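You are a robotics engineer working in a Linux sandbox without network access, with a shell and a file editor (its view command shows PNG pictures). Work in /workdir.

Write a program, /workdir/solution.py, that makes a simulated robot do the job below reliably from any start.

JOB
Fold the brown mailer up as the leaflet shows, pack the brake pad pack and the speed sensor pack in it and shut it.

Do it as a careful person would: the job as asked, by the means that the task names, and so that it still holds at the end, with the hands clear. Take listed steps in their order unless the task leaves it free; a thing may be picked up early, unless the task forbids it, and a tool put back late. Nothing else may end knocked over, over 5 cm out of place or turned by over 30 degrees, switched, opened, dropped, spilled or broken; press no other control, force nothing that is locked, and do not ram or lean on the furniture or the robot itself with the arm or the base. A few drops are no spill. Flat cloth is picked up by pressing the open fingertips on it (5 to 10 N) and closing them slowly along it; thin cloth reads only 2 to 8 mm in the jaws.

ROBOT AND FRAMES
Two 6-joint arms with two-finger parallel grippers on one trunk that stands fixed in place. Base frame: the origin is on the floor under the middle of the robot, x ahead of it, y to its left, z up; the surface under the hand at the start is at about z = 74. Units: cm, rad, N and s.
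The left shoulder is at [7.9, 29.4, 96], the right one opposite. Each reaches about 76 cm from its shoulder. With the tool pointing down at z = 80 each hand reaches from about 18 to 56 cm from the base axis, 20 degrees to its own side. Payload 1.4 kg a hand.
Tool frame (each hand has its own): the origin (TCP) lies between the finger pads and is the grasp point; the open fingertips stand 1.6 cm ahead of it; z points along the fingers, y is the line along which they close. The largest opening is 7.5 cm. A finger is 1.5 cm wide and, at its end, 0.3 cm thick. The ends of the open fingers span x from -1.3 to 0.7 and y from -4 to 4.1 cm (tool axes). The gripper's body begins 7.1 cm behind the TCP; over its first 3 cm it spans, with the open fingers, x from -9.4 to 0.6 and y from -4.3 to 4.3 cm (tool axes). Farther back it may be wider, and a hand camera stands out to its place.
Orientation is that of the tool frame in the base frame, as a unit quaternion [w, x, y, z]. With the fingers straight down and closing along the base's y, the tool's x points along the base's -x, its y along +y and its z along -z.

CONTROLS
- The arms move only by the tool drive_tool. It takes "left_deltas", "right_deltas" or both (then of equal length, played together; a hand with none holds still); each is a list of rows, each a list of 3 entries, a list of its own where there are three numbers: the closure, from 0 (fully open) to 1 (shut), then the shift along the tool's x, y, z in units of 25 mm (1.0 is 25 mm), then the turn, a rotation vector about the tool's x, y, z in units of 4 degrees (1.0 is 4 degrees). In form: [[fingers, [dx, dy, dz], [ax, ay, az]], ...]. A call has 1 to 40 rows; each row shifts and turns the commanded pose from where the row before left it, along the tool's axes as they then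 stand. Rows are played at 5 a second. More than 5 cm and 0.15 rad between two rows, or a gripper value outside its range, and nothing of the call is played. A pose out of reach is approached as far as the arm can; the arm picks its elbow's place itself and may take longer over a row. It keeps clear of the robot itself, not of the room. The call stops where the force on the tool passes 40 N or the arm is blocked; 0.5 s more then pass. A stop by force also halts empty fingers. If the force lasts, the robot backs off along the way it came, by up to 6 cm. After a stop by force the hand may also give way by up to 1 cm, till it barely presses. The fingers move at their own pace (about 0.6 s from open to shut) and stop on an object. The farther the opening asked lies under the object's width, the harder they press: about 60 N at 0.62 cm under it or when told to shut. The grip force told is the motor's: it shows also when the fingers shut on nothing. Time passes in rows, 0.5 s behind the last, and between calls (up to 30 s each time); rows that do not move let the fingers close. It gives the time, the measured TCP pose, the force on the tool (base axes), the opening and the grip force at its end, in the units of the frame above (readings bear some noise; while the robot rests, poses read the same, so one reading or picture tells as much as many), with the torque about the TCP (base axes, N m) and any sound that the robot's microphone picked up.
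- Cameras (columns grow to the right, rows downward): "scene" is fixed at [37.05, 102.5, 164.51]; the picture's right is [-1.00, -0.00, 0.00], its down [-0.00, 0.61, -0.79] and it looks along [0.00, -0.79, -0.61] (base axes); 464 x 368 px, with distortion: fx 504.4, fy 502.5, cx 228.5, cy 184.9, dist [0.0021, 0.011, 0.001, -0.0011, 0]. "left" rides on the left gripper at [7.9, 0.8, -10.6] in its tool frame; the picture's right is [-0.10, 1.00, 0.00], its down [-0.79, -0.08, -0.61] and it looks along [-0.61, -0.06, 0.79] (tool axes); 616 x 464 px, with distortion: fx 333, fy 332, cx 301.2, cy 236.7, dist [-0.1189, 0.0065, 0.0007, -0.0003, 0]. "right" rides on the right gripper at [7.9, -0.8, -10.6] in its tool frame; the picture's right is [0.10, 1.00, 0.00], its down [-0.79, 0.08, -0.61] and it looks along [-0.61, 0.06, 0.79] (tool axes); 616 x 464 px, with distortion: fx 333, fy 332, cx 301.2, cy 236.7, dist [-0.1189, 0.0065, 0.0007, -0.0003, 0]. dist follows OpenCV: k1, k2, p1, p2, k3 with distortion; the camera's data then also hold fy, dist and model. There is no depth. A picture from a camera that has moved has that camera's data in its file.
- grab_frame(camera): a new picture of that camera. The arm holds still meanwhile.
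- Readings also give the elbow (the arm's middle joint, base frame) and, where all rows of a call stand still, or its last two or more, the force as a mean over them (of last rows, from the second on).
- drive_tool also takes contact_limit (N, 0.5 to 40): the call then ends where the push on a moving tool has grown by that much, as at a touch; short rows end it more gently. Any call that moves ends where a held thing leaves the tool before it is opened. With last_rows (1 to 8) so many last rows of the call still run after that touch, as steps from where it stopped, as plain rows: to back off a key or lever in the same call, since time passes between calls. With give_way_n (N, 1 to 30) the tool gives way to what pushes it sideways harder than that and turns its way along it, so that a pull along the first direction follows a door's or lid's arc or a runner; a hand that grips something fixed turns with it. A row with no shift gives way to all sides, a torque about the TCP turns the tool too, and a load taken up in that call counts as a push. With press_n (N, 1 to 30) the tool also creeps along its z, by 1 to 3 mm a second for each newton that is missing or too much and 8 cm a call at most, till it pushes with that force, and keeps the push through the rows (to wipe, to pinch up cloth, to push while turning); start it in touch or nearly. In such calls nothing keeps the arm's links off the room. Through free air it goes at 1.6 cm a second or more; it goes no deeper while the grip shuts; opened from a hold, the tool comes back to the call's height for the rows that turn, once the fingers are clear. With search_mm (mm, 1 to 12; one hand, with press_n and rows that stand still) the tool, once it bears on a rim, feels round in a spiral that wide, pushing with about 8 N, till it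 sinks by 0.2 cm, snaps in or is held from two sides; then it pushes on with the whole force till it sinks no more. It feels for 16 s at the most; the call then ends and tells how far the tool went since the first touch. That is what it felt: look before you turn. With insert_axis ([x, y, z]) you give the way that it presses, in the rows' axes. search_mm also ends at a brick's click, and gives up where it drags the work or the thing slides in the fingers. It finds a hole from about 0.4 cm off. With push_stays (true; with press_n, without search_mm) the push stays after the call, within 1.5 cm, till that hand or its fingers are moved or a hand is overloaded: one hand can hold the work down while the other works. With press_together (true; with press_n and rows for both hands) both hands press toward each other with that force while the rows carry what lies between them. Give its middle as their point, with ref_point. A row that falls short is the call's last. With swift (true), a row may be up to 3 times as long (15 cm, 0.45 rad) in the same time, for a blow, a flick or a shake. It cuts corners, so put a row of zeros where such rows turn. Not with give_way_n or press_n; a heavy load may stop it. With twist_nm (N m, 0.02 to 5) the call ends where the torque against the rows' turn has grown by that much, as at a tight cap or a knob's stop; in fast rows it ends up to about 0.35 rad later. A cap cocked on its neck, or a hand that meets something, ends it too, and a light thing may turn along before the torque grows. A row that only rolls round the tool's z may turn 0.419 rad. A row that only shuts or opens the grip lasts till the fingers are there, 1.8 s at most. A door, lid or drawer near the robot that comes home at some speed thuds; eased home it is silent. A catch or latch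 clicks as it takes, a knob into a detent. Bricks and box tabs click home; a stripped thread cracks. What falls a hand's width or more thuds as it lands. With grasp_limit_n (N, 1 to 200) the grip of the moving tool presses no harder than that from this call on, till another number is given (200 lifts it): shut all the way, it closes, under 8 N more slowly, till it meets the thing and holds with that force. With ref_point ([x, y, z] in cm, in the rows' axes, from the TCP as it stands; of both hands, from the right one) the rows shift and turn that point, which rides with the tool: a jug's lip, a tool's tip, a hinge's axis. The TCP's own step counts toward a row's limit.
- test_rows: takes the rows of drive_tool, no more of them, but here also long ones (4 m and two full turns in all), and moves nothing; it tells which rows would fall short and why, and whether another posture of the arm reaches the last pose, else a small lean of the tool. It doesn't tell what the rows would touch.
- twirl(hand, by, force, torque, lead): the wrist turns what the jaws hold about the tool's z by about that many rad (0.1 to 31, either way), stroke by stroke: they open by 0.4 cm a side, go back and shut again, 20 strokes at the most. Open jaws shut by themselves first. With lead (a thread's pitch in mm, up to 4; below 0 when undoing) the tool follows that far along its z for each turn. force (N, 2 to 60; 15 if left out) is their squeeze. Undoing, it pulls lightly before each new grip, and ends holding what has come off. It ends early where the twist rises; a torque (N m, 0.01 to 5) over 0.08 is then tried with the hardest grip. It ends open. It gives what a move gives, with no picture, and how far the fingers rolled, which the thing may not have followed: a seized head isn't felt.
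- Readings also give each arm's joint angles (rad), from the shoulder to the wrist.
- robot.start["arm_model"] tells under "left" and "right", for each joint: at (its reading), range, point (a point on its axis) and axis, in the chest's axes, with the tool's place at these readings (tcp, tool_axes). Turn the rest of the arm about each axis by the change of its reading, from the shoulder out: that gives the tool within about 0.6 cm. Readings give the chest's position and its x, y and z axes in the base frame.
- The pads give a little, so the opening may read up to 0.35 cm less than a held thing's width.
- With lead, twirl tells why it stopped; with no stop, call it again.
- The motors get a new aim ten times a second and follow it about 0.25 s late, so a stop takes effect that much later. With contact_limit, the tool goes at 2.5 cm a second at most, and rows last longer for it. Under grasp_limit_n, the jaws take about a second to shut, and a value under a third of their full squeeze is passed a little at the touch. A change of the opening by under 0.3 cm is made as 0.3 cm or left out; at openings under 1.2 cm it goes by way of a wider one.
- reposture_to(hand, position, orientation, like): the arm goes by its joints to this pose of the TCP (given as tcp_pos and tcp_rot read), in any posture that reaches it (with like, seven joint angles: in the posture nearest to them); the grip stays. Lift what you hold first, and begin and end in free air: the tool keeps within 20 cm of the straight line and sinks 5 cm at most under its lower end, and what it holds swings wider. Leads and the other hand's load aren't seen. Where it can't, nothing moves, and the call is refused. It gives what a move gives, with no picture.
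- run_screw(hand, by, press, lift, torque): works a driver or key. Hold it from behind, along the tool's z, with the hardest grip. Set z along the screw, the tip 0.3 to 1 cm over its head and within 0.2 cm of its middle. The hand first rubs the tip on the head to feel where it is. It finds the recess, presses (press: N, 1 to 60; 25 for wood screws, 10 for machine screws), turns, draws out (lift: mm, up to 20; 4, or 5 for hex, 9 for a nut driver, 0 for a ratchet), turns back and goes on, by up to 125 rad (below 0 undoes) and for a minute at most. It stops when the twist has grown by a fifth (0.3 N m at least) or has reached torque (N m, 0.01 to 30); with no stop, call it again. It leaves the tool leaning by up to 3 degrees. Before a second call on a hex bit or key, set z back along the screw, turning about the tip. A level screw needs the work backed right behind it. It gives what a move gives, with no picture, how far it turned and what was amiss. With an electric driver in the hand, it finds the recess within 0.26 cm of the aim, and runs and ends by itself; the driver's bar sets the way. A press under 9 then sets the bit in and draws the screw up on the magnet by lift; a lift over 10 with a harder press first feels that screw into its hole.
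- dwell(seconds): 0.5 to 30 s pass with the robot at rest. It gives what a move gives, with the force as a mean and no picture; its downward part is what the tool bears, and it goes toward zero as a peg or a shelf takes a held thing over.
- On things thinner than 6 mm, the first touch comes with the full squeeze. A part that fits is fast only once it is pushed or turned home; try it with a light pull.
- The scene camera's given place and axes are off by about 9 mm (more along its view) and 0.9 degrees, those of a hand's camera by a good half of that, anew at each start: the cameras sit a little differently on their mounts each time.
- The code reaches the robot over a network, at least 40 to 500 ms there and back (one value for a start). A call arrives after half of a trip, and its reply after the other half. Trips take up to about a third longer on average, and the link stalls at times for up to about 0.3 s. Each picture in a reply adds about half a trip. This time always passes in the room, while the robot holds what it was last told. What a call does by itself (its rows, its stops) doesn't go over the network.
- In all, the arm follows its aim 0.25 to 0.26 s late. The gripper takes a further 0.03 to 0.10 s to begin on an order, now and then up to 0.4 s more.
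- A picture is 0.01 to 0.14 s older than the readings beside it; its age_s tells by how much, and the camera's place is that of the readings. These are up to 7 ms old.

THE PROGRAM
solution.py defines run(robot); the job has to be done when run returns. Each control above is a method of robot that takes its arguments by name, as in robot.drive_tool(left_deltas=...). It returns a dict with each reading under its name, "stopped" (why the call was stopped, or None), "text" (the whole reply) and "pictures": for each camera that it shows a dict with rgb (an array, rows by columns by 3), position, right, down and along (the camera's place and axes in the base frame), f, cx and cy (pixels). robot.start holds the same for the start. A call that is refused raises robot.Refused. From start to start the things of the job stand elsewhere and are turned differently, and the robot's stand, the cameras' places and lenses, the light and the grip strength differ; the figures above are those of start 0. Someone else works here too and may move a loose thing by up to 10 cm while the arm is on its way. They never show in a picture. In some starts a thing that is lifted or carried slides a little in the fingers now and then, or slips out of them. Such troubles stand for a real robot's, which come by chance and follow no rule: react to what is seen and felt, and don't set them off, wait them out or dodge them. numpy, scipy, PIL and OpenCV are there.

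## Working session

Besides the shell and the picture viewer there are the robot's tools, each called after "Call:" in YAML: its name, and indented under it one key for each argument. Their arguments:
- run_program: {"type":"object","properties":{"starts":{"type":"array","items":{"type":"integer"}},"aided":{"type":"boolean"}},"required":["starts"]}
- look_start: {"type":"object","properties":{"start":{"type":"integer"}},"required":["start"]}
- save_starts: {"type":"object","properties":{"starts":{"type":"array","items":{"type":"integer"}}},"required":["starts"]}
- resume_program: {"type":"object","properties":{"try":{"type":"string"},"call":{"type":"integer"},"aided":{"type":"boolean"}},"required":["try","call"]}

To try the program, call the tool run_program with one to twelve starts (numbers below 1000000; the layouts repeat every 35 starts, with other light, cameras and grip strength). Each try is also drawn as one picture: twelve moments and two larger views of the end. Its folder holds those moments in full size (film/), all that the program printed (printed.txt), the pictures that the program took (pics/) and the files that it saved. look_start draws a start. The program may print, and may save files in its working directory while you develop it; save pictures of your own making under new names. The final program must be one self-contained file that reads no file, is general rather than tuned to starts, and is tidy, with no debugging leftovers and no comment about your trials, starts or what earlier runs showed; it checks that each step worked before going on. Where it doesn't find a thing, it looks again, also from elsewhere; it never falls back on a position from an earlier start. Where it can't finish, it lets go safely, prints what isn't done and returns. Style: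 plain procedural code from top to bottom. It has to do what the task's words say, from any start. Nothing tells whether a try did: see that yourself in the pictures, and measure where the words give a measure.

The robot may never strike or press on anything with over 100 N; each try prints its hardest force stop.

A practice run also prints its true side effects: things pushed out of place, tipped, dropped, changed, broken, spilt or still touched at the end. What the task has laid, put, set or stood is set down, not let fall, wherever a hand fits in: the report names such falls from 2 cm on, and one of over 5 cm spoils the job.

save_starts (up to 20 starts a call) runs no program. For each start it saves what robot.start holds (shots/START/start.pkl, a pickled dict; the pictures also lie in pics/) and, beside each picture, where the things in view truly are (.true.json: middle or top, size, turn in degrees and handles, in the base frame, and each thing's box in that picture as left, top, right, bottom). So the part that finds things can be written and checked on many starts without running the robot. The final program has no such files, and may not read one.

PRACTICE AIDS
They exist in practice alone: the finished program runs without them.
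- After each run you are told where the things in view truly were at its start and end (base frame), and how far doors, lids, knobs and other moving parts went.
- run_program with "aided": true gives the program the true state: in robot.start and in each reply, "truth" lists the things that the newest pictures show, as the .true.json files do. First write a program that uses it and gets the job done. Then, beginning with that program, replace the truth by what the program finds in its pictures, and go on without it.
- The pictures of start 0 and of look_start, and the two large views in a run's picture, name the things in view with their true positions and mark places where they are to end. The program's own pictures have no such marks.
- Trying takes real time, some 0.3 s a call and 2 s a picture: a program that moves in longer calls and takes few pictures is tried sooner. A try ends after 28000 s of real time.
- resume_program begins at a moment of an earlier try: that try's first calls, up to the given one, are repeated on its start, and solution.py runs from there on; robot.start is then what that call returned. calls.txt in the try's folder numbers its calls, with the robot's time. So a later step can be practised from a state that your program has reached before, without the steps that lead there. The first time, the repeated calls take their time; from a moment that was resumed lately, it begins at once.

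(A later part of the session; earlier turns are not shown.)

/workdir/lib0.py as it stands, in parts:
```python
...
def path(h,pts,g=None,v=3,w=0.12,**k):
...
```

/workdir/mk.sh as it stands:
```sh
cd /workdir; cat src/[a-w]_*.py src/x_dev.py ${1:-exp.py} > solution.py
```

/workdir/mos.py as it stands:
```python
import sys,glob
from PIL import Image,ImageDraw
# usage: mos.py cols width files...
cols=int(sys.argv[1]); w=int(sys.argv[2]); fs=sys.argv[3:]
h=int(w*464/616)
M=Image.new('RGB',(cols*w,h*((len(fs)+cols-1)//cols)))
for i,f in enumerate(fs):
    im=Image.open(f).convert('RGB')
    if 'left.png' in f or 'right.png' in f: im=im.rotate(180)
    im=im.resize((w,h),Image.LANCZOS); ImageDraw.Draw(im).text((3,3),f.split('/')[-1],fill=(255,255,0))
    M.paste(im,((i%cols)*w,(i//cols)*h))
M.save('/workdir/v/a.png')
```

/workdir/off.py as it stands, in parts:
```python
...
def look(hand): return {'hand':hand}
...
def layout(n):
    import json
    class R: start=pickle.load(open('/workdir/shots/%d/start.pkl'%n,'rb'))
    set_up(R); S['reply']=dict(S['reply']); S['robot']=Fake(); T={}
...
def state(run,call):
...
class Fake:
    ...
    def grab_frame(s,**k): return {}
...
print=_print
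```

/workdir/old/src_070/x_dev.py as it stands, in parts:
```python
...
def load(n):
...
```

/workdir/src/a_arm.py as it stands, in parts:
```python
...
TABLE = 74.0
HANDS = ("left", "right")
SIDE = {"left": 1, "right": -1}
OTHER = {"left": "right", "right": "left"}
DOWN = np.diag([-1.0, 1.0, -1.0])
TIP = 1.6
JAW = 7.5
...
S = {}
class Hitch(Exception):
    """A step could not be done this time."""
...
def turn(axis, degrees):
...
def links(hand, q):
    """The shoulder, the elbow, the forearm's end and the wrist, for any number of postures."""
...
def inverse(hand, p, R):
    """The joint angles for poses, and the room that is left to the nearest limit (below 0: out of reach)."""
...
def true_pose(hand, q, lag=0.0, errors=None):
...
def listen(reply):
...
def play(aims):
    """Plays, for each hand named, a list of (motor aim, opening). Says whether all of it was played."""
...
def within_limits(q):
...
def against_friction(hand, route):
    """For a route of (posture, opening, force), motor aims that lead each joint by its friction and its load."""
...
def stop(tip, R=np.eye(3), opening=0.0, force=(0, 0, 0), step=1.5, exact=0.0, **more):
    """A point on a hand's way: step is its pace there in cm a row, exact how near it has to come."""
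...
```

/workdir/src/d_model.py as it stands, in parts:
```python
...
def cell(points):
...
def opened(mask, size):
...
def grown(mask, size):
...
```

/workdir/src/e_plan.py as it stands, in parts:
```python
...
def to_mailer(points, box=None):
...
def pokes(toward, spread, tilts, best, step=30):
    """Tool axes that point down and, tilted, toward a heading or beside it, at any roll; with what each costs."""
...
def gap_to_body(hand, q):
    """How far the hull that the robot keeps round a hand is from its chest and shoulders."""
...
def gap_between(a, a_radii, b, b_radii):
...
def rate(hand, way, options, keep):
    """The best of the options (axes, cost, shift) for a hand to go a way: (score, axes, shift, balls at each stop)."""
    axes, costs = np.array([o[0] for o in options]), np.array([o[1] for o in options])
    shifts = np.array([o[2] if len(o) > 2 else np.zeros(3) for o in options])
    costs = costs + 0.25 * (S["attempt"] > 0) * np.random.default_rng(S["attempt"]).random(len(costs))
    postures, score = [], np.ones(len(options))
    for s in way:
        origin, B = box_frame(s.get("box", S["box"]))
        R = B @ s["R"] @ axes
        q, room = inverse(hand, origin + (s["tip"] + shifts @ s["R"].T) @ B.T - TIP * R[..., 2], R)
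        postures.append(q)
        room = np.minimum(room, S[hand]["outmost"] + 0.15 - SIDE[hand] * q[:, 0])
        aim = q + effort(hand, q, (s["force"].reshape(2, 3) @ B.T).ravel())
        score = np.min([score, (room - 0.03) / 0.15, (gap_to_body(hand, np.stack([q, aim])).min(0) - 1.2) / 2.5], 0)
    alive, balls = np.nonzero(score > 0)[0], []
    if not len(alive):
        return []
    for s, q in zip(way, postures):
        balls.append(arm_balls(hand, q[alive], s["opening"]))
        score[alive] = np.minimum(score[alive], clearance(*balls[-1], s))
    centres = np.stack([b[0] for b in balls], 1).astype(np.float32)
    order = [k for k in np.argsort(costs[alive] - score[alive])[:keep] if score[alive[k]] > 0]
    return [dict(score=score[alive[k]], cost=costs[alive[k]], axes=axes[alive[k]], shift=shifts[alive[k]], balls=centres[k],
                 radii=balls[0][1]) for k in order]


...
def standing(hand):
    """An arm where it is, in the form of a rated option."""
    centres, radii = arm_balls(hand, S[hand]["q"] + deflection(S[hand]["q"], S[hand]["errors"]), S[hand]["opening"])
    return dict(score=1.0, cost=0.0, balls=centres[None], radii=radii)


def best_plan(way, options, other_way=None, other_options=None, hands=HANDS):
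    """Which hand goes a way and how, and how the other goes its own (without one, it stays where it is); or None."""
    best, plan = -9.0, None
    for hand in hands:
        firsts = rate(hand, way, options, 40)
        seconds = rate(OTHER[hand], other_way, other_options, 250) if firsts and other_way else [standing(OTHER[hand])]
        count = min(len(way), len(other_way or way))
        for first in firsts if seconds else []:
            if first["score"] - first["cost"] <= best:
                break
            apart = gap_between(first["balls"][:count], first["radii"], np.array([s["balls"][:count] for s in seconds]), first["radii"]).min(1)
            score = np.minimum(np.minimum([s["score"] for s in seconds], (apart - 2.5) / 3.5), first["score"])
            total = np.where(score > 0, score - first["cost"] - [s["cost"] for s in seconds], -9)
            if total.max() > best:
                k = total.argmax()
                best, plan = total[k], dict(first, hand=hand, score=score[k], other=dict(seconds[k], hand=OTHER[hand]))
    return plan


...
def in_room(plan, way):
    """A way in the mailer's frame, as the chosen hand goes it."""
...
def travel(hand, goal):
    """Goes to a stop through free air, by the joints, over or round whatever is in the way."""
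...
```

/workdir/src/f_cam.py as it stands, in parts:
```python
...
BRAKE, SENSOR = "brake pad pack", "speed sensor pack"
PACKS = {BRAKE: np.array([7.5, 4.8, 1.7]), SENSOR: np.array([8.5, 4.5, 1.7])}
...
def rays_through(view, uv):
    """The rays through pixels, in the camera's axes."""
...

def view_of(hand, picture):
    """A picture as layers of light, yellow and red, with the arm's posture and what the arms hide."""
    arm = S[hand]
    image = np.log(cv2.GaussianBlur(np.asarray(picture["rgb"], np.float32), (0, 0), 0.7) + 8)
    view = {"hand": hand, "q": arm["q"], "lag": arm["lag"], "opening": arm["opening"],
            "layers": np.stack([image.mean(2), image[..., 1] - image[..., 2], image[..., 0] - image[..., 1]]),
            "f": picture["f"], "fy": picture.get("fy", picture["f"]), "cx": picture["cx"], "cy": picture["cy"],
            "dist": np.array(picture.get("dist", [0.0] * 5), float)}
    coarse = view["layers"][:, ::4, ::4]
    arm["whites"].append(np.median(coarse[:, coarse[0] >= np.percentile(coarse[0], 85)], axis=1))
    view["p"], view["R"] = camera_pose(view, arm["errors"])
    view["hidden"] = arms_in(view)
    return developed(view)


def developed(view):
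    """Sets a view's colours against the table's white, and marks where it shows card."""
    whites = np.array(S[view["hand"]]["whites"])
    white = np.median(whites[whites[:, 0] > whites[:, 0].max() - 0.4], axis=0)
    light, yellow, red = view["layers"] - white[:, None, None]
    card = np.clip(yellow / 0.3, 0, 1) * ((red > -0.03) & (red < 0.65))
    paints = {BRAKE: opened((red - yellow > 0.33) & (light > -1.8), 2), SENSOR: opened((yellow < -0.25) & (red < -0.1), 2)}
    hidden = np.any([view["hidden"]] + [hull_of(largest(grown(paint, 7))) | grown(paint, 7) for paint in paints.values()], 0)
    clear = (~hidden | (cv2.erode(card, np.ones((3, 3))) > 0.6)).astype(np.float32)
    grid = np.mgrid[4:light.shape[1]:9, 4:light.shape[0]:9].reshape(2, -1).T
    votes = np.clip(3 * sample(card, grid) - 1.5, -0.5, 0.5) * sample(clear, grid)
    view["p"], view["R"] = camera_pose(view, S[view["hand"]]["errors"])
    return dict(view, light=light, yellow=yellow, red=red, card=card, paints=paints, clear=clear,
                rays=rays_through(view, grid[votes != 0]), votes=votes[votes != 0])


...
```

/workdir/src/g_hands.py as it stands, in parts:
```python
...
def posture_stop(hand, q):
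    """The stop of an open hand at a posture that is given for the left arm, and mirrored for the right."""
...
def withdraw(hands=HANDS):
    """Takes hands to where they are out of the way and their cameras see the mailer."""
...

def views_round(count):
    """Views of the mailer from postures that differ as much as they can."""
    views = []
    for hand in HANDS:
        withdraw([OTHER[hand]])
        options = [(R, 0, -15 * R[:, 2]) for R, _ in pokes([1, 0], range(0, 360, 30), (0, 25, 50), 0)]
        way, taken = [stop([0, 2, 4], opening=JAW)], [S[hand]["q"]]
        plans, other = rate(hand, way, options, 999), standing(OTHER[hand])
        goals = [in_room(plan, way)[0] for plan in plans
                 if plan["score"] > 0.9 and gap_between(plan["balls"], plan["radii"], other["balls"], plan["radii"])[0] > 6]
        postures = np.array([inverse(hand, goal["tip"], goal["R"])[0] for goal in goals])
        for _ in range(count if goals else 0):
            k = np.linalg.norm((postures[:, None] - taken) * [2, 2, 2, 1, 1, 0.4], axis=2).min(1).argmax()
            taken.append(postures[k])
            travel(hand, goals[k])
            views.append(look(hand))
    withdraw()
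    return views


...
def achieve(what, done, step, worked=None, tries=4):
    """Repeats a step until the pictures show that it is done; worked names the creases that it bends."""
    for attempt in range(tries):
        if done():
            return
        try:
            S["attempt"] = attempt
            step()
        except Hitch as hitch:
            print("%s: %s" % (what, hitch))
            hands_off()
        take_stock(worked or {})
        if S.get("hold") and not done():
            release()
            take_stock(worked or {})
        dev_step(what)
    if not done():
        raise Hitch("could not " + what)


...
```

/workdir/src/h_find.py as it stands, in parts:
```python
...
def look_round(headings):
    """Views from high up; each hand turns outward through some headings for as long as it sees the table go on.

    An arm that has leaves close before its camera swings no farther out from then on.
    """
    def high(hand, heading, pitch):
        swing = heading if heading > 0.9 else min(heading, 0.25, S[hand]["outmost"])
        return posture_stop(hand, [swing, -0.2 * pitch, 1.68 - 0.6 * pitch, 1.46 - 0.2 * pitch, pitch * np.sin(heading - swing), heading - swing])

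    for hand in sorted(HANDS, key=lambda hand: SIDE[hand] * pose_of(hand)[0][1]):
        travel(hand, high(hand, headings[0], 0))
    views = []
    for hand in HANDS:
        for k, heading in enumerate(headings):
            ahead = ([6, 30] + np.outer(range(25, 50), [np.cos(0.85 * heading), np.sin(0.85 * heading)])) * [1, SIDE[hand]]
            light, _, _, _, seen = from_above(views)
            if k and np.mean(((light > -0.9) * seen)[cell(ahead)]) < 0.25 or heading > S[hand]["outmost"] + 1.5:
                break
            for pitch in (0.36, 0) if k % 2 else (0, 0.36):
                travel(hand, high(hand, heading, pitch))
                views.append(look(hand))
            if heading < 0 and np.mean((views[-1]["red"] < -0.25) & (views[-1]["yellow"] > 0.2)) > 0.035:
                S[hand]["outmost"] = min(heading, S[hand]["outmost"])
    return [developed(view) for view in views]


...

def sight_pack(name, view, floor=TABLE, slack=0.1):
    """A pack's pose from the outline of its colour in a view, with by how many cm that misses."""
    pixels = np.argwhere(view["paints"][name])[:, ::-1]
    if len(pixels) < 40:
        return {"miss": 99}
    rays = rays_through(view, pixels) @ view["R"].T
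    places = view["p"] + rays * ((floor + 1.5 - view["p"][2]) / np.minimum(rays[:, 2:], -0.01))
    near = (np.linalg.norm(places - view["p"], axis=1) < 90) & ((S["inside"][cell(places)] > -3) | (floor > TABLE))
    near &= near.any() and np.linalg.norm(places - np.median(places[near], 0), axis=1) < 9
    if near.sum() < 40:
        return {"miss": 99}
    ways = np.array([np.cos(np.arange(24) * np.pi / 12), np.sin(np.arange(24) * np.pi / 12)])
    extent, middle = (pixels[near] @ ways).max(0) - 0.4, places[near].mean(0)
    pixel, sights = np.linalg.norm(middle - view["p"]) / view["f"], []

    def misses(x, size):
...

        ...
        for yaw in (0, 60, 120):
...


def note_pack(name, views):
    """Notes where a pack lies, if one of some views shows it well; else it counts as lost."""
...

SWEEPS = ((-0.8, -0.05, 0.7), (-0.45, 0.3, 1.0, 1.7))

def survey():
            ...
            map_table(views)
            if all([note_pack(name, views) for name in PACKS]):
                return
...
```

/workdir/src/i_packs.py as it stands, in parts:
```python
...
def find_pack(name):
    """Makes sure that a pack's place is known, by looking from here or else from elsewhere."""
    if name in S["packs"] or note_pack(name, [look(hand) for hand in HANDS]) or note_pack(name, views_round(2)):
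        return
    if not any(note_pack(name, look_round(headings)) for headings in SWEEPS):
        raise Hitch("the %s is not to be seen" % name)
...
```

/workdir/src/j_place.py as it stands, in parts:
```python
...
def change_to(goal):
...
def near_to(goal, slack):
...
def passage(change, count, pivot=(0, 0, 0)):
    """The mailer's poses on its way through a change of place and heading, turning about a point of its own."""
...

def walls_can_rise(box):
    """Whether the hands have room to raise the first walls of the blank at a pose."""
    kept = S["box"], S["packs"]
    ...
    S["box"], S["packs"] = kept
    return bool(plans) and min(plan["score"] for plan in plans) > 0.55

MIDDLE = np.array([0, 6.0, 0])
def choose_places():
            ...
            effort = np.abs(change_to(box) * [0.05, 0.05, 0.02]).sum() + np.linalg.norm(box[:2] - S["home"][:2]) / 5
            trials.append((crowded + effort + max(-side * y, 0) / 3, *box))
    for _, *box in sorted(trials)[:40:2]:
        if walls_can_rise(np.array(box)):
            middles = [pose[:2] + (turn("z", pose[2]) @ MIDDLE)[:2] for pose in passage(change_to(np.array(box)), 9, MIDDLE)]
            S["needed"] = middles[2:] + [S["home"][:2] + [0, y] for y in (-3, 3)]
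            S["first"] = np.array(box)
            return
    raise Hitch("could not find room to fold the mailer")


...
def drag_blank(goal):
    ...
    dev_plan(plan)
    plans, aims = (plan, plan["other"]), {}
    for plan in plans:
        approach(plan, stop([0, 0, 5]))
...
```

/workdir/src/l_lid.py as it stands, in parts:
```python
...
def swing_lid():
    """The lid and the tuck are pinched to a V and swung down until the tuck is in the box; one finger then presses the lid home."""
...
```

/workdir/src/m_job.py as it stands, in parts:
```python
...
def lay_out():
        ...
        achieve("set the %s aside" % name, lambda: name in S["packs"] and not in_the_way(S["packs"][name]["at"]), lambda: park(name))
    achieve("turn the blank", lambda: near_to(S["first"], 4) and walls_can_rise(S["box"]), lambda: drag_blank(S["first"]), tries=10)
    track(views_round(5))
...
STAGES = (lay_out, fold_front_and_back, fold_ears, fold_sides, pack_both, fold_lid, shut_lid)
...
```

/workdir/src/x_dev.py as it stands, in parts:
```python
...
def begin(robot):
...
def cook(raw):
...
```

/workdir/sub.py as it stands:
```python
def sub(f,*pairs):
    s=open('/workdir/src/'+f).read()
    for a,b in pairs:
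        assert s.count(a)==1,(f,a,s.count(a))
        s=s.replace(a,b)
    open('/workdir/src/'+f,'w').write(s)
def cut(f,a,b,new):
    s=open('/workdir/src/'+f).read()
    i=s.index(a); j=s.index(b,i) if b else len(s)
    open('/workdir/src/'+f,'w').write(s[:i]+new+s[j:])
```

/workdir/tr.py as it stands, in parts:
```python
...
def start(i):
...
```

```bash
cd /workdir && cat > t.py <<'E'
exec(open('/workdir/off.py').read())
import os,re
from PIL import Image
seen=set()
for d in sorted(glob.glob('runs/1[123]*_start*'))[::-1]:
    if not os.path.exists(d+'/calls.txt') or d.split('_')[1] in seen: continue
    out=[]
    for h in HANDS:
        fs=[f for f in sorted(glob.glob(d+'/pics/*_%s.png'%h))[1:7] if int(f.split('/')[-1][:3])<32]
        if len(fs)<2: break
        ims=[np.log(cv2.GaussianBlur(np.asarray(Image.open(f).convert('RGB'),np.float32),(0,0),.7)+8) for f in fs]
        L=[np.stack([i.mean(2),i[...,1]-i[...,2],i[...,0]-i[...,1]]) for i in ims]
        ws=np.array([np.median(c[:,c[0]>=np.percentile(c[0],85)],axis=1) for c in [l[:,::4,::4] for l in L]])
        w=np.median(ws[ws[:,0]>ws[:,0].max()-.4],0); o=[]
        for l in L:
            li,y,r=l-w[:,None,None]; g=(r<-.18)&(y>.15)
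            g=g[:,::SIDE[h]][:,:200]
            o.append('%4.1f'%(100*g.mean()))
        out.append(' '.join(o).ljust(30)+'|')
    if len(out)==2 and 'resum' not in open(d+'/calls.txt').read(300): print(d[5:].ljust(13),' '.join(out)); seen.add(d.split('_')[1])
E
python3 t.py | tail -70
```

```text
134_start27    0.0  0.0  0.0  0.0  0.0      |  0.0  0.0  0.0  0.0  0.0  0.0 |
134_start26    0.1  0.0  1.1  0.1  0.0  0.0 |  0.0  0.0                     |
134_start22    0.0  0.0  0.0  0.0           |  0.0  0.0  0.0  0.0  0.0  0.0 |
134_start20    1.0  4.7  0.0  0.0  0.0  0.0 |  0.0  0.0  0.0  0.0  0.0      |
134_start13    0.0  0.1  0.7  0.4  0.0  0.0 |  0.0  0.0                     |
132_start25    0.0  1.7  0.0  0.0  0.0  0.0 |  0.0  0.0  0.0  0.0  0.0      |
132_start24    0.5  3.6  0.0  0.0  0.0  0.0 |  0.0  0.0  0.0  0.0  0.0      |
132_start23    0.0  0.0                     |  0.0  0.0  0.0  0.0  0.0  0.0 |
132_start21    1.6  3.9  0.0  0.0  0.0  0.0 |  0.0  0.0  0.0  0.0  0.0  0.0 |
125_start2     1.4  4.2  0.0  0.0  0.0  0.0 |  0.0  0.0  0.0  0.0  0.0  0.0 |
125_start19    0.6  2.7  0.0  0.0  0.0  0.0 |  0.0  0.0  0.0  0.0  0.0  0.0 |
125_start18    0.4  2.3  0.0  0.0  0.0  0.0 |  0.0  0.0  0.0  0.0  0.0      |
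125_start17    1.1  4.0  0.0  0.0  0.0  0.0 |  0.0  0.0  0.0  0.0  0.0      |
125_start16    0.1  1.0  0.0  0.0  0.0  0.0 |  0.0  0.0  0.0  0.0  0.0  0.0 |
125_start15    0.0  0.0                     |  0.0  0.0  0.0  0.0  0.0  0.0 |
125_start14    1.3  4.8  0.0  0.0  0.0  0.0 |  0.0  0.0  0.0  0.0  0.0      |
124_start9     1.5  3.8  0.0  0.0  0.0  0.0 |  0.0  0.0  0.0  0.0  0.0      |
124_start8     0.9  4.2  0.0  0.0  0.0  0.0 |  0.0  0.0  0.0  0.0  0.0  0.0 |
124_start3     0.3  1.5  0.0  0.0  0.0  0.0 |  0.0  0.0  0.0  0.0  0.0  0.0 |
124_start12    0.9  2.2  0.0  0.0  0.0  0.0 |  0.0  0.0  0.0  0.0  0.0  0.0 |
124_start11    0.8  2.7  0.0  0.0  0.0  0.0 |  0.0  0.0  0.0  0.0  0.0  0.0 |
124_start10    0.5  3.7  0.0  0.0  0.0  0.0 |  0.0  0.0  0.0  0.0  0.0  0.0 |
114_start7     0.0  0.0                     |  0.0  0.0  0.0  0.0  0.0  0.0 |
114_start6     0.8  4.0  0.0  0.0  0.0  0.0 |  0.0  0.0  0.0  0.0  0.0  0.0 |
114_start5     0.3  3.8  0.0  0.0  0.0  0.0 |  0.0  0.0  0.0  0.0  0.0      |
114_start4     0.0  0.0                     |  0.0  0.0  0.0  0.0  0.0  0.0 |
114_start1     1.1  3.7  0.0  0.0  0.0  0.0 |  0.0  0.0  0.0  0.0  0.0      |
114_start0     0.6  3.0  0.0  0.0  0.0  0.0 |  0.0  0.0  0.0  0.0  0.0  0.0 |
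```

```bash
cd /workdir && sed -i 's/g=g\[:,::SIDE\[h\]\]/g=g[:,::-SIDE[h]]/' t.py && python3 t.py | tail -70
```

```text
134_start27    0.0  0.0  0.0  0.0  0.0      |  0.0  0.0  0.0  0.0  0.0  0.0 |
134_start26    0.0  0.0  0.0  0.0  0.0  0.0 |  4.1  6.5                     |
134_start22    0.0  0.0  0.0  0.0           |  0.0  0.0  0.0  0.0  0.0  0.0 |
134_start20    0.0  0.0  0.0  0.0  0.0  0.0 |  0.0  0.0  0.0  0.1  8.8      |
134_start13    0.0  0.0  0.0  0.0  0.0  0.0 | 16.5 24.2                     |
132_start25    0.0  0.0  0.0  0.0  0.0  0.0 |  0.0  0.0  0.0  0.0  2.4      |
132_start24    0.0  0.0  0.0  0.0  0.0  0.0 |  0.0  0.0  0.0  0.0  6.0      |
132_start23    0.0  0.0                     |  0.0  0.0  0.0  0.0  0.0  0.0 |
132_start21    0.0  0.0  0.0  0.0  0.0  0.0 |  0.0  0.0  0.0  0.0  0.8  1.7 |
125_start2     0.0  0.0  0.0  0.0  0.0  0.0 |  0.0  0.0  0.0  0.0  4.3  7.0 |
125_start19    0.0  0.0  0.0  0.0  0.0  0.0 |  0.0  0.0  0.0  0.0  0.6  1.8 |
125_start18    0.0  0.0  0.0  0.0  0.0  0.0 |  0.0  0.0  0.0  0.0  4.4      |
125_start17    0.0  0.0  0.0  0.0  0.0  0.0 |  0.0  0.0  0.0  0.0  0.4      |
125_start16    0.0  0.0  0.0  0.0  0.0  0.0 |  0.0  0.0  0.0  0.0  0.8  1.8 |
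125_start15    0.0  0.0                     |  0.0  0.0  0.0  0.0  0.0  0.0 |
125_start14    0.0  0.0  0.0  0.0  0.0  0.0 |  0.0  0.0  0.0  0.0  5.5      |
124_start9     0.0  0.0  0.0  0.0  0.0  0.0 |  0.0  0.0  0.0  0.0  1.6      |
124_start8     0.0  0.0  0.0  0.0  0.0  0.0 |  0.0  0.0  0.0  0.0  6.1 13.0 |
124_start3     0.0  0.0  0.0  0.0  0.0  0.0 |  0.0  0.0  0.0  0.0  0.3  0.6 |
124_start12    0.0  0.0  0.0  0.0  0.0  0.0 |  0.0  0.0  0.0  0.0  0.9  1.9 |
124_start11    0.0  0.0  0.0  0.0  0.0  0.0 |  0.0  0.0  0.0  0.0  1.1  3.7 |
124_start10    0.0  0.0  0.0  0.0  0.0  0.0 |  0.0  0.0  0.0  0.0  0.1  0.6 |
114_start7     0.0  0.0                     |  0.0  0.0  0.0  0.0  0.0  0.0 |
114_start6     0.0  0.0  0.0  0.0  0.0  0.0 |  0.0  0.0  0.0  0.0  1.4  5.5 |
114_start5     0.0  0.0  0.0  0.0  0.0  0.0 |  0.0  0.0  0.0  0.0  1.7      |
114_start4     0.0  0.0                     |  0.0  0.0  0.0  0.0  0.0  0.0 |
114_start1     0.0  0.0  0.0  0.0  0.0  0.0 |  0.0  0.0  0.0  0.0  5.5      |
114_start0     0.0  0.0  0.0  0.2  0.1  0.1 |  0.0  0.0  0.0  0.0  0.6  1.6 |
```

```bash
cd /workdir && rm -rf old/src_134 && cp -r src old/src_134 && cat > t.py <<'E'
exec(open('/workdir/sub.py').read())
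sub('f_cam.py',
('''def view_of(hand, picture):
    """A picture as layers of light, yellow and red, with the arm's posture and what the arms hide."""
    arm = S[hand]
    image = np.log(cv2.GaussianBlur(np.asarray(picture["rgb"], np.float32), (0, 0), 0.7) + 8)
    view = {"hand": hand, "q": arm["q"], "lag": arm["lag"], "opening": arm["opening"],
            "layers": np.stack([image.mean(2), image[..., 1] - image[..., 2], image[..., 0] - image[..., 1]]),
            "f": picture["f"], "fy": picture.get("fy", picture["f"]), "cx": picture["cx"], "cy": picture["cy"],
            "dist": np.array(picture.get("dist", [0.0] * 5), float)}
    coarse = view["layers"][:, ::4, ::4]
    arm["whites"].append(np.median(coarse[:, coarse[0] >= np.percentile(coarse[0], 85)], axis=1))
''','''def layered(picture):
    """A picture as layers of light, yellow and red, with the colour of its brightest part and its camera."""
    image = np.log(cv2.GaussianBlur(np.asarray(picture["rgb"], np.float32), (0, 0), 0.7) + 8)
    layers = np.stack([image.mean(2), image[..., 1] - image[..., 2], image[..., 0] - image[..., 1]])
    coarse = layers[:, ::4, ::4]
    return {"layers": layers, "white": np.median(coarse[:, coarse[0] >= np.percentile(coarse[0], 85)], axis=1),
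            "p": np.array(picture["position"]), "R": np.array([picture["right"], picture["down"], picture["along"]]).T,
            "f": picture["f"], "fy": picture.get("fy", picture["f"]), "cx": picture["cx"], "cy": picture["cy"],
            "dist": np.array(picture.get("dist", [0.0] * 5), float)}


def paints_in(light, yellow, red):
    return {BRAKE: opened((red - yellow > 0.33) & (light > -1.8), 2), SENSOR: opened((yellow < -0.25) & (red < -0.1), 2)}


def scene_view():
    view = layered(listen(S["robot"].grab_frame(camera="scene"))["pictures"]["scene"])
    return dict(view, paints=paints_in(*view["layers"] - view["white"][:, None, None]))


def view_of(hand, picture):
    """A hand camera's picture, with the arm's posture and what the arms hide."""
    arm = S[hand]
    view = dict(layered(picture), hand=hand, q=arm["q"], lag=arm["lag"], opening=arm["opening"])
    arm["whites"].append(view["white"])
'''),
('''    paints = {BRAKE: opened((red - yellow > 0.33) & (light > -1.8), 2), SENSOR: opened((yellow < -0.25) & (red < -0.1), 2)}
    hidden''','''    paints = paints_in(light, yellow, red)
    hidden'''))
sub('h_find.py',
('''    An arm that has leaves close before its camera swings no farther out from then on.
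''','''    An arm that has leaves close by on its outer side swings no farther out from then on.
'''),
('''        swing = heading if heading > 0.9 else min(heading, 0.25, S[hand]["outmost"])
''','''        swing = min(heading, heading if heading > 0.9 else 0.25, S[hand]["outmost"])
'''),
('''            if heading < 0 and np.mean((views[-1]["red"] < -0.25) & (views[-1]["yellow"] > 0.2)) > 0.035:
                S[hand]["outmost"] = min(heading, S[hand]["outmost"])
''','''                leaves = (views[-1]["red"] < -0.18) & (views[-1]["yellow"] > 0.15)
                if leaves[:, ::-SIDE[hand]][:, :200].mean() > 0.012:
                    S[hand]["outmost"] = min(heading, S[hand]["outmost"])
'''),
('''def sight_pack(name''','''def on_level(view, pixels, height):
    """Where the rays through some pixels come down to a height."""
    rays = rays_through(view, pixels) @ view["R"].T
    return view["p"] + rays * ((height - view["p"][2]) / np.minimum(rays[:, 2:], -0.01))


def sight_pack(name'''),
('''    rays = rays_through(view, pixels) @ view["R"].T
    places = view["p"] + rays * ((floor + 1.5 - view["p"][2]) / np.minimum(rays[:, 2:], -0.01))
    near = (np.linalg.norm(places - view["p"], axis=1) < 90) & ((S["inside"][cell(places)] > -3) | (floor > TABLE))
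''','''    places = on_level(view, pixels, floor + 1.5)
    near = (np.linalg.norm(places - view["p"], axis=1) < 90) & ((S["inside"][cell(places)] > -12) | (floor > TABLE))
'''),
('''SWEEPS = (''','''def patches(name, view):
    """The places on the table's level where a view shows a small patch of a pack's colour."""
    count, labels = cv2.connectedComponents(grown(view["paints"][name], 7).astype(np.uint8))
    spreads = [on_level(view, np.argwhere(view["paints"][name] & (labels == k))[:, ::-1], TABLE + 1) for k in range(1, count)]
    return [places.mean(0) for places in sorted(spreads, key=len, reverse=True) if len(places) > 10 and places.std(0).max() < 4.5]


def seek_pack(name, views):
    """Finds a pack in some views, or by a close look at the patches of its colour in them and in the scene picture."""
    if note_pack(name, views):
        return True
    withdraw()
    tried = []
    for place in [place for view in [scene_view()] + views for place in patches(name, view)]:
        if len(tried) < 5 and S["inside"][cell(place)] > -15 and all(np.linalg.norm(place - other) > 7 for other in tried):
            way = [stop(to_mailer(place), opening=JAW)]
            plan = best_plan(way, overlooks())
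            if plan:
                tried.append(place)
                travel(plan["hand"], in_room(plan, way)[0])
                if note_pack(name, [look(plan["hand"])]):
                    return True
    return False


SWEEPS = ('''),
('''all([note_pack(name, views) for name in PACKS])''','''all([seek_pack(name, views) for name in PACKS])'''))
sub('g_hands.py',
('''def views_round(count):''','''def overlooks():
    """Ways for a hand to stand off a point so that its camera sees it; with what each costs."""
    return [(R, 1 + R[2, 2], -15 * R[:, 2]) for R, _ in pokes([1, 0], range(0, 360, 30), (0, 25, 50), 0)]


def views_round(count):'''),
('''        options = [(R, 0, -15 * R[:, 2]) for R, _ in pokes([1, 0], range(0, 360, 30), (0, 25, 50), 0)]
''',''),
('rate(hand, way, options, 999)','rate(hand, way, overlooks(), 999)'))
sub('i_packs.py',
('''    if name in S["packs"] or note_pack(name, [look(hand) for hand in HANDS]) or note_pack(name, views_round(2)):
        return
    if not any(note_pack(name, look_round(headings)) for headings in SWEEPS):''',
'''    if name in S["packs"] or seek_pack(name, [look(hand) for hand in HANDS]) or note_pack(name, views_round(2)):
        return
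    if not any(seek_pack(name, look_round(headings)) for headings in SWEEPS):'''))
sub('j_place.py',
('''def walls_can_rise(box):
    """Whether the hands have room to raise the first walls of the blank at a pose."""''','''def room_for_walls(box):
    """How much room the hands have to raise the first walls of the blank at a pose: 1 is ample, 0 none."""'''),
('''    return bool(plans) and min(plan["score"] for plan in plans) > 0.55''','''    return min(plan["score"] for plan in plans) if plans else 0.0'''),
('max(-side * y, 0) / 3, *box','max(6 - side * y, 0) / 3, *box'),
('''    for _, *box in sorted(trials)[:40:2]:
        if walls_can_rise(np.array(box)):
            middles = [pose[:2] + (turn("z", pose[2]) @ MIDDLE)[:2] for pose in passage(change_to(np.array(box)), 9, MIDDLE)]
            S["needed"] = middles[2:] + [S["home"][:2] + [0, y] for y in (-3, 3)]
            S["first"] = np.array(box)
            return
    raise Hitch("could not find room to fold the mailer")
''','''    best = 0.3
    for _, *box in sorted(trials)[:40:2]:
        room = room_for_walls(np.array(box)) if best < 0.85 else 0
        if room > best + 0.05:
            best, S["first"] = room, np.array(box)
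    if "first" not in S:
        raise Hitch("could not find room to fold the mailer")
    middles = [pose[:2] + (turn("z", pose[2]) @ MIDDLE)[:2] for pose in passage(change_to(S["first"]), 9, MIDDLE)]
    S["needed"] = middles[2:] + [S["home"][:2] + [0, y] for y in (-3, 3)]
'''),
('''    plans, aims = (plan, plan["other"]), {}
''','''    plans, aims = sorted((plan, plan["other"]), key=lambda plan: -gap_to_other(plan)), {}
'''))
sub('m_job.py',('near_to(S["first"], 4) and walls_can_rise(S["box"])','near_to(S["first"], 4) and room_for_walls(S["box"]) > 0.6 - 0.1 * S["attempt"]'))
sub('e_plan.py',('''def best_plan(way''','''def gap_to_other(plan):
    """How far a hand is, at the first stop of its plan, from the other arm where that is now."""
    return gap_between(plan["balls"][0], plan["radii"], standing(OTHER[plan["hand"]])["balls"][0], plan["radii"])


def best_plan(way'''))
sub('g_hands.py',('''        plans, other = rate(hand, way, overlooks(), 999), standing(OTHER[hand])
        goals = [in_room(plan, way)[0] for plan in plans
                 if plan["score"] > 0.9 and gap_between(plan["balls"], plan["radii"], other["balls"], plan["radii"])[0] > 6]
''','''        goals = [in_room(plan, way)[0] for plan in rate(hand, way, overlooks(), 999) if plan["score"] > 0.9 and gap_to_other(plan) > 6]
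'''))
sub('e_plan.py',('''    return [dict(score=score[alive[k]], cost=costs[alive[k]], axes=axes[alive[k]], shift=shifts[alive[k]], balls=centres[k],
                 radii=balls[0][1]) for k in order]''','''    return [dict(hand=hand, score=score[alive[k]], cost=costs[alive[k]], axes=axes[alive[k]], shift=shifts[alive[k]], balls=centres[k],
                 radii=balls[0][1]) for k in order]'''),
('''    return dict(score=1.0, cost=0.0, balls''','''    return dict(hand=hand, score=1.0, cost=0.0, balls'''),
('dict(first, hand=hand, score=score[k], other=dict(seconds[k], hand=OTHER[hand]))','dict(first, score=score[k], other=seconds[k])'))
E
python3 t.py; cat > t.py <<'E'
exec(open('/workdir/off.py').read())
for n in range(28):
    layout(n); st=pickle.load(open('/workdir/shots/%d/start.pkl'%n,'rb'))
    v=layered(st['pictures']['scene']); v['paints']=paints_in(*v['layers']-v['white'][:,None,None])
    print(n,*['%s: %s |'%(k[:5],[(p[:2]-S['true'][k]['at'][:2]).round().tolist() for p in patches(k,v)]) for k in PACKS])
E
python3 t.py
```

```text
0 brake: [[-1.0, 0.0]] | speed: [[3.0, -3.0]] |
1 brake: [[-0.0, 1.0]] | speed: [[-1.0, -0.0]] |
2 brake: [[1.0, 1.0]] | speed: [[1.0, -1.0], [-3.0, 3.0]] |
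3 brake: [] | speed: [[-1.0, 0.0]] |
4 brake: [[-0.0, -1.0]] | speed: [[-1.0, -1.0]] |
5 brake: [[2.0, 3.0]] | speed: [[0.0, 7.0]] |
6 brake: [[0.0, 1.0]] | speed: [[0.0, 1.0]] |
7 brake: [[2.0, -0.0]] | speed: [[0.0, 1.0]] |
8 brake: [] | speed: [[-0.0, 0.0]] |
9 brake: [[-0.0, -1.0]] | speed: [[2.0, -1.0]] |
10 brake: [[-0.0, 2.0]] | speed: [[-0.0, 3.0]] |
11 brake: [[1.0, 0.0]] | speed: [[0.0, 1.0]] |
12 brake: [[1.0, -1.0]] | speed: [[1.0, -2.0]] |
13 brake: [[0.0, 1.0]] | speed: [[-2.0, -0.0]] |
14 brake: [[0.0, -3.0]] | speed: [[-2.0, -4.0], [-4.0, -0.0]] |
15 brake: [[-3.0, 2.0]] | speed: [[-2.0, 3.0]] |
16 brake: [[2.0, -2.0]] | speed: [[1.0, -2.0]] |
17 brake: [] | speed: [] |
18 brake: [[0.0, 0.0]] | speed: [[-1.0, 1.0]] |
19 brake: [[-0.0, 0.0]] | speed: [[0.0, 2.0]] |
20 brake: [[1.0, 0.0]] | speed: [[1.0, 1.0]] |
21 brake: [[1.0, -1.0]] | speed: [[2.0, -2.0]] |
22 brake: [[0.0, 0.0]] | speed: [[1.0, 1.0]] |
23 brake: [[0.0, 2.0]] | speed: [[0.0, 5.0]] |
24 brake: [[-0.0, 2.0]] | speed: [] |
25 brake: [[3.0, 0.0]] | speed: [[2.0, -1.0]] |
26 brake: [[-9.0, 3.0]] | speed: [] |
27 brake: [[2.0, 0.0]] | speed: [[3.0, -0.0]] |
```

```bash
cd /workdir && python3 - <<'E'
exec(open('/workdir/sub.py').read())
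sub('m_job.py',('room_for_walls(S["box"]) > 0.6 - 0.1 * S["attempt"]','room_for_walls(S["box"]) > 0.4'))
E
cat > t.py <<'E'
exec(open('/workdir/off.py').read())
import sys
from multiprocessing import Pool
def one(home):
    global dev_plan, say
    out=[]
    def say(*a): pass
    def dev_plan(p): out.append('%.1f'%p['score'])
    state('134_start13',131); S['why']=0; S['home']=np.array(home,float)
    try:
        for st in STAGES[1:-1]: st(); out.append('|')
        swing_lid()
    except Hitch as h: out.append(str(h))
    return '%s %s home %s'%(home,' '.join(out),S['home'])
state('134_start13',131); print(S['right']['outmost'],[(y,[round(float(S['inside'][cell([x,y])])) for x in (36,39,42,45,48)],round(float(S['apart'][cell([42,y])]))) for y in (-4,0,4,8,12,16)])
with Pool(6) as p:
    for r in p.map(one,[(42,1,-89),(42,6,-86),(42,10,-84),(42,14,-82),(40,10,-75),(42,10,-70)]): print(r)
E
time python3 t.py
```

```text
-0.8 [(-4, [4, 6, 8, 11, 13], 18), (0, [7, 9, 11, 13, 15], 21), (4, [10, 12, 14, 16, 18], 23), (8, [13, 15, 17, 19, 21], 27), (12, [15, 18, 20, 22, 24], 30), (16, [18, 20, 22, 25, 27], 28)]
fold the back ear: the hands find no room for this
fold the back ear: the hands find no room for this
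fold the back ear: the hands find no room for this
fold the back ear: the hands find no room for this
fold the back ear: the hands find no room for this
fold the back ear: the hands find no room for this
fold the back ear: the hands find no room for this
fold the back ear: the hands find no room for this
fold the back ear: the hands find no room for this
fold the back ear: the hands find no room for this
fold the back ear: the hands find no room for this
fold the back ear: the hands find no room for this
fold the back ear: the hands find no room for this
fold the back ear: the hands find no room for this
fold the back ear: the hands find no room for this
fold the back ear: the hands find no room for this
fold the back ear: the hands find no room for this
fold the back ear: the hands find no room for this
fold the back ear: the hands find no room for this
fold the back ear: the hands find no room for this
fold the back ear: the hands find no room for this
fold the back ear: the hands find no room for this
fold the back ear: the hands find no room for this
fold the back ear: the hands find no room for this
fold the back ear: the hands find no room for this
fold the back ear: the hands find no room for this
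fold the back ear: the hands find no room for this
fold the back ear: the hands find no room for this
fold the back ear: the hands find no room for this
fold the back ear: the hands find no room for this
(42, 1, -89) 0.8 0.5 1.0 0.1 | could not fold the back ear home [ 42.   1. -89.]
(42, 6, -86) 0.8 0.8 1.0 0.2 | could not fold the back ear home [ 42.   6. -86.]
(42, 10, -84) 0.8 1.0 1.0 0.2 | could not fold the back ear home [ 42.  10. -84.]
(42, 14, -82) 0.8 1.0 1.0 0.2 | could not fold the back ear home [ 42.  14. -82.]
(40, 10, -75) 0.8 0.7 1.0 0.3 | could not fold the back ear home [ 40.  10. -75.]
(42, 10, -70) 0.8 0.8 1.0 0.6 | could not fold the back ear home [ 42.  10. -70.]
real	1m31.257s
user	2m57.958s
sys	0m2.459s
```

```bash
cd /workdir && cat > t.py <<'E'
exec(open('/workdir/off.py').read())
from PIL import Image
import json
ims=[]
for run,n in (('134_start13',13),('134_start26',26)):
    layout(n); views=[]
    for f in sorted(glob.glob('runs/%s/obs_*.pkl'%run))[:(2 if n==13 else 1)][-1:]:
        o=pickle.load(open(f,'rb')); S.update(o['S'])
        for h in HANDS: S[h]['whites']=list(S[h]['whites'])
        views=[_dev for _dev in [cook(r) for r in o['raws']]]
    print(run,len(views))
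    for v in views:
        L=v['layers']-np.median(np.array(S[v['hand']]['whites']),0)[:,None,None]
        v['g']=(L[2]<-.18)&(L[1]>.15)
        print(v['hand'],v['p'],v['R'][:,2],'%.1f'%(100*v['g'].mean()))
    pickle.dump([{k:v[k] for k in ('p','R','f','fy','cx','cy','dist','g','hidden','hand')} for v in views],open('/tmp/palm%d.pkl'%n,'wb'))
E
python3 t.py; python3 mos.py 4 400 runs/134_start13/pics/000_scene.png $(ls runs/134_start13/pics/*_right.png | head -7) $(ls runs/134_start13/pics/*_left.png | sed -n '2,5p')
```

```text
134_start13 20
left [ 16.6  19.5 111.6] [ 0.4 -0.5 -0.7] 0.3
left [ 17.7  18.5 115.8] [ 0.5 -0.7 -0.5] 1.9
left [ 22.7  30.1 115.4] [ 0.9 -0.1 -0.5] 0.2
left [ 20.8  30.1 111.9] [ 0.6 -0.2 -0.8] 0.1
left [ 22.1  30.  112.1] [ 0.6  0.3 -0.7] 0.0
left [ 23.4  31.2 116. ] [ 0.8  0.5 -0.4] 0.0
right [ 17.8 -20.9 112.4] [ 0.3  0.4 -0.8] 5.4
right [ 18.2 -20.6 116.4] [ 0.5  0.6 -0.6] 8.1
left [ 19.5  24.3 111.8] [ 0.6 -0.4 -0.7] 1.0
left [ 20.8  23.4 115.8] [ 0.7 -0.5 -0.5] 1.7
left [ 21.9  34.9 115.6] [ 0.9  0.2 -0.5] 0.0
left [ 20.4  34.3 111.8] [ 0.6  0.1 -0.8] 0.0
left [ 12.8  43.4 111.5] [ 0.5  0.5 -0.7] 0.0
left [ 14.1  45.1 116. ] [ 0.6  0.7 -0.4] 0.0
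left [  2.2  47.3 115.1] [ 0.   0.9 -0.5] 0.0
left [  2.7  45.7 112. ] [ 0.   0.7 -0.7] 0.0
right [ 14.4 -18.1 112.7] [ 0.5  0.3 -0.8] 3.4
right [ 15.9 -17.9 115.9] [ 0.7  0.4 -0.6] 8.7
right [ 16.3  -9.4 114.1] [ 0.9 -0.2 -0.5] 7.4
right [ 12.8  -9.3 111.9] [ 0.6 -0.2 -0.8] 1.1
134_start26 8
left [ 16.8  19.9 111.9] [ 0.4 -0.5 -0.8] 0.1
left [ 17.7  19.  115.6] [ 0.6 -0.6 -0.5] 1.7
left [ 22.3  30.2 115.6] [ 0.8 -0.1 -0.6] 0.3
left [ 20.6  29.8 112.2] [ 0.6 -0.1 -0.8] 0.0
left [ 21.9  29.4 112.3] [ 0.5  0.4 -0.8] 0.0
left [ 23.3  30.6 115.6] [ 0.7  0.5 -0.5] 0.0
right [ 16.9 -19.8 111.9] [ 0.4  0.5 -0.8] 1.3
right [ 17.5 -19.2 115.8] [ 0.6  0.7 -0.5] 2.1
```

View /workdir/v/a.png

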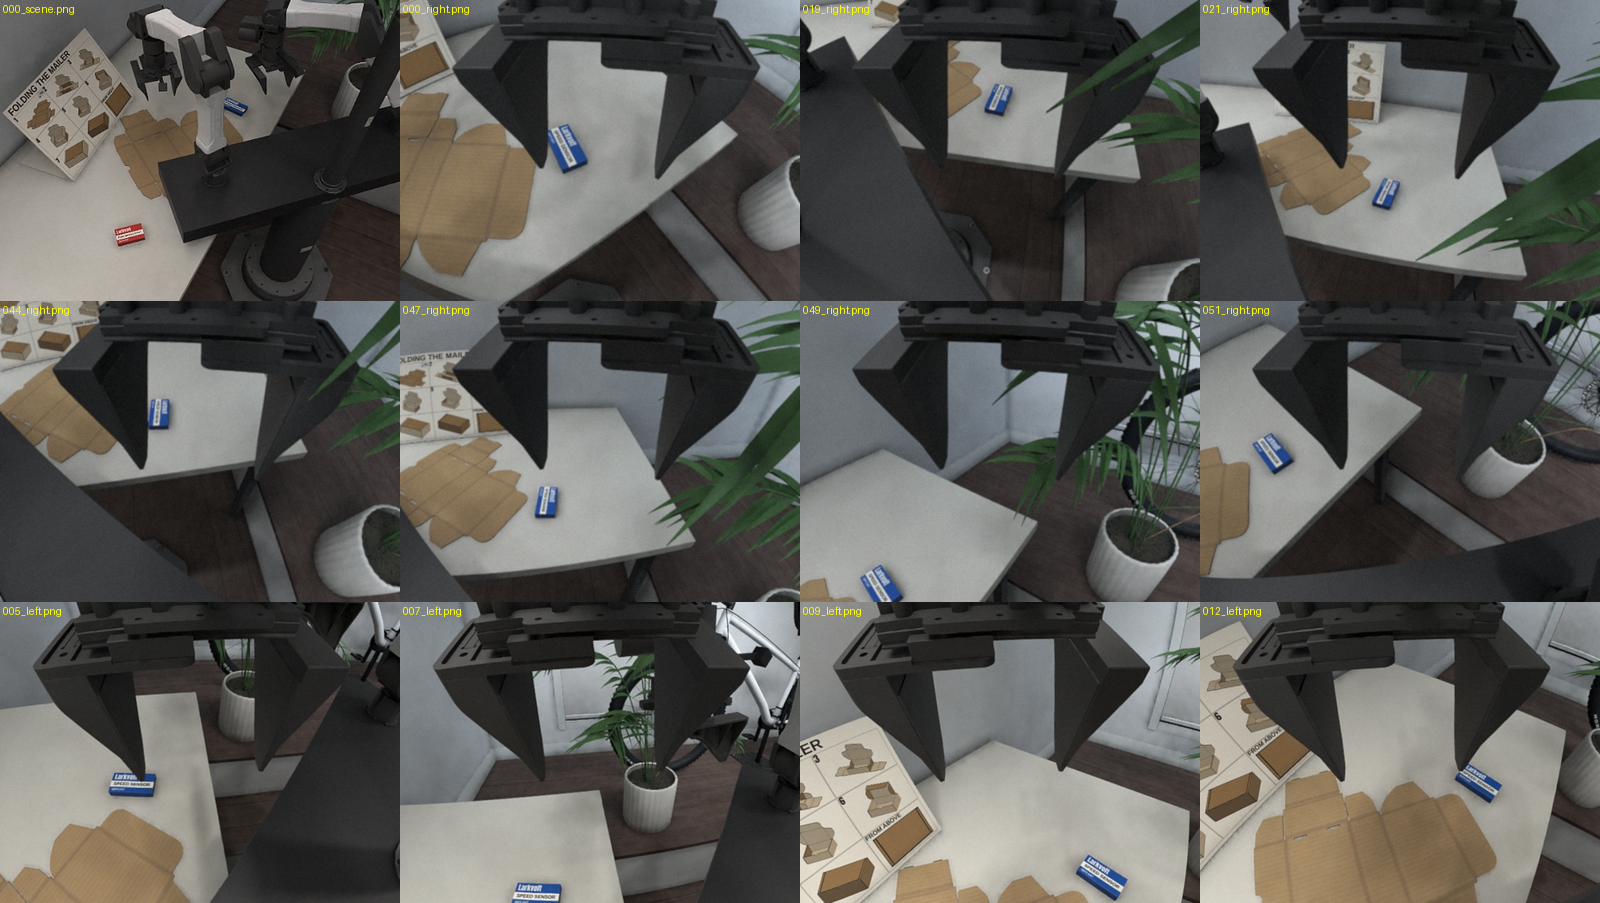

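```bash
cd /workdir && cat > exp.py <<'E'
def run(robot):
    begin(robot)
    travel('left',posture_stop('left',[0.5,0,1.68,1.46,0,0]))
    def post(r,z,q0):
        q,room=inverse('right',np.array([6+r,-30,z+TIP]),DOWN); q[0]=q0; q[5]=0; return within_limits(q)
    for z in (80,86,92,98):
        for r in (26,34,42,50):
            q=post(r,z,1.05)
            if gap_to_body('right',q)<1: 
                q=post(r,z,.8)
                if gap_to_body('right',q)<1: say('skip',r,z); continue
            first=q[0]
            p,R=true_pose('right',q); travel('right',stop(p+TIP*R[:,2],R,JAW))
            q0=first
            while q0>-.15:
                route=[(post(r,z,a),JAW,np.zeros(6)) for a in np.linspace(q0,q0-.12,4)[1:]]; q0-=.12
                ok=play({'right':against_friction('right',route)})
                if not ok or np.abs(S['right']['q']-route[-1][0])[:3].max()>.04: break
            say('r',r,'z',z,'q0 %.2f'%S['right']['q'][0],'CONTACT' if q0>-.15 else 'free',(S['right']['q']-route[-1][0]).round(2).tolist(),links('right',S['right']['q'])[1:].round().tolist())
            play({'right':against_friction('right',[(post(r,z,a),JAW,np.zeros(6)) for a in np.linspace(S['right']['q'][0],first,12)])})
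E
sh mk.sh
```

```text
(no output)
```

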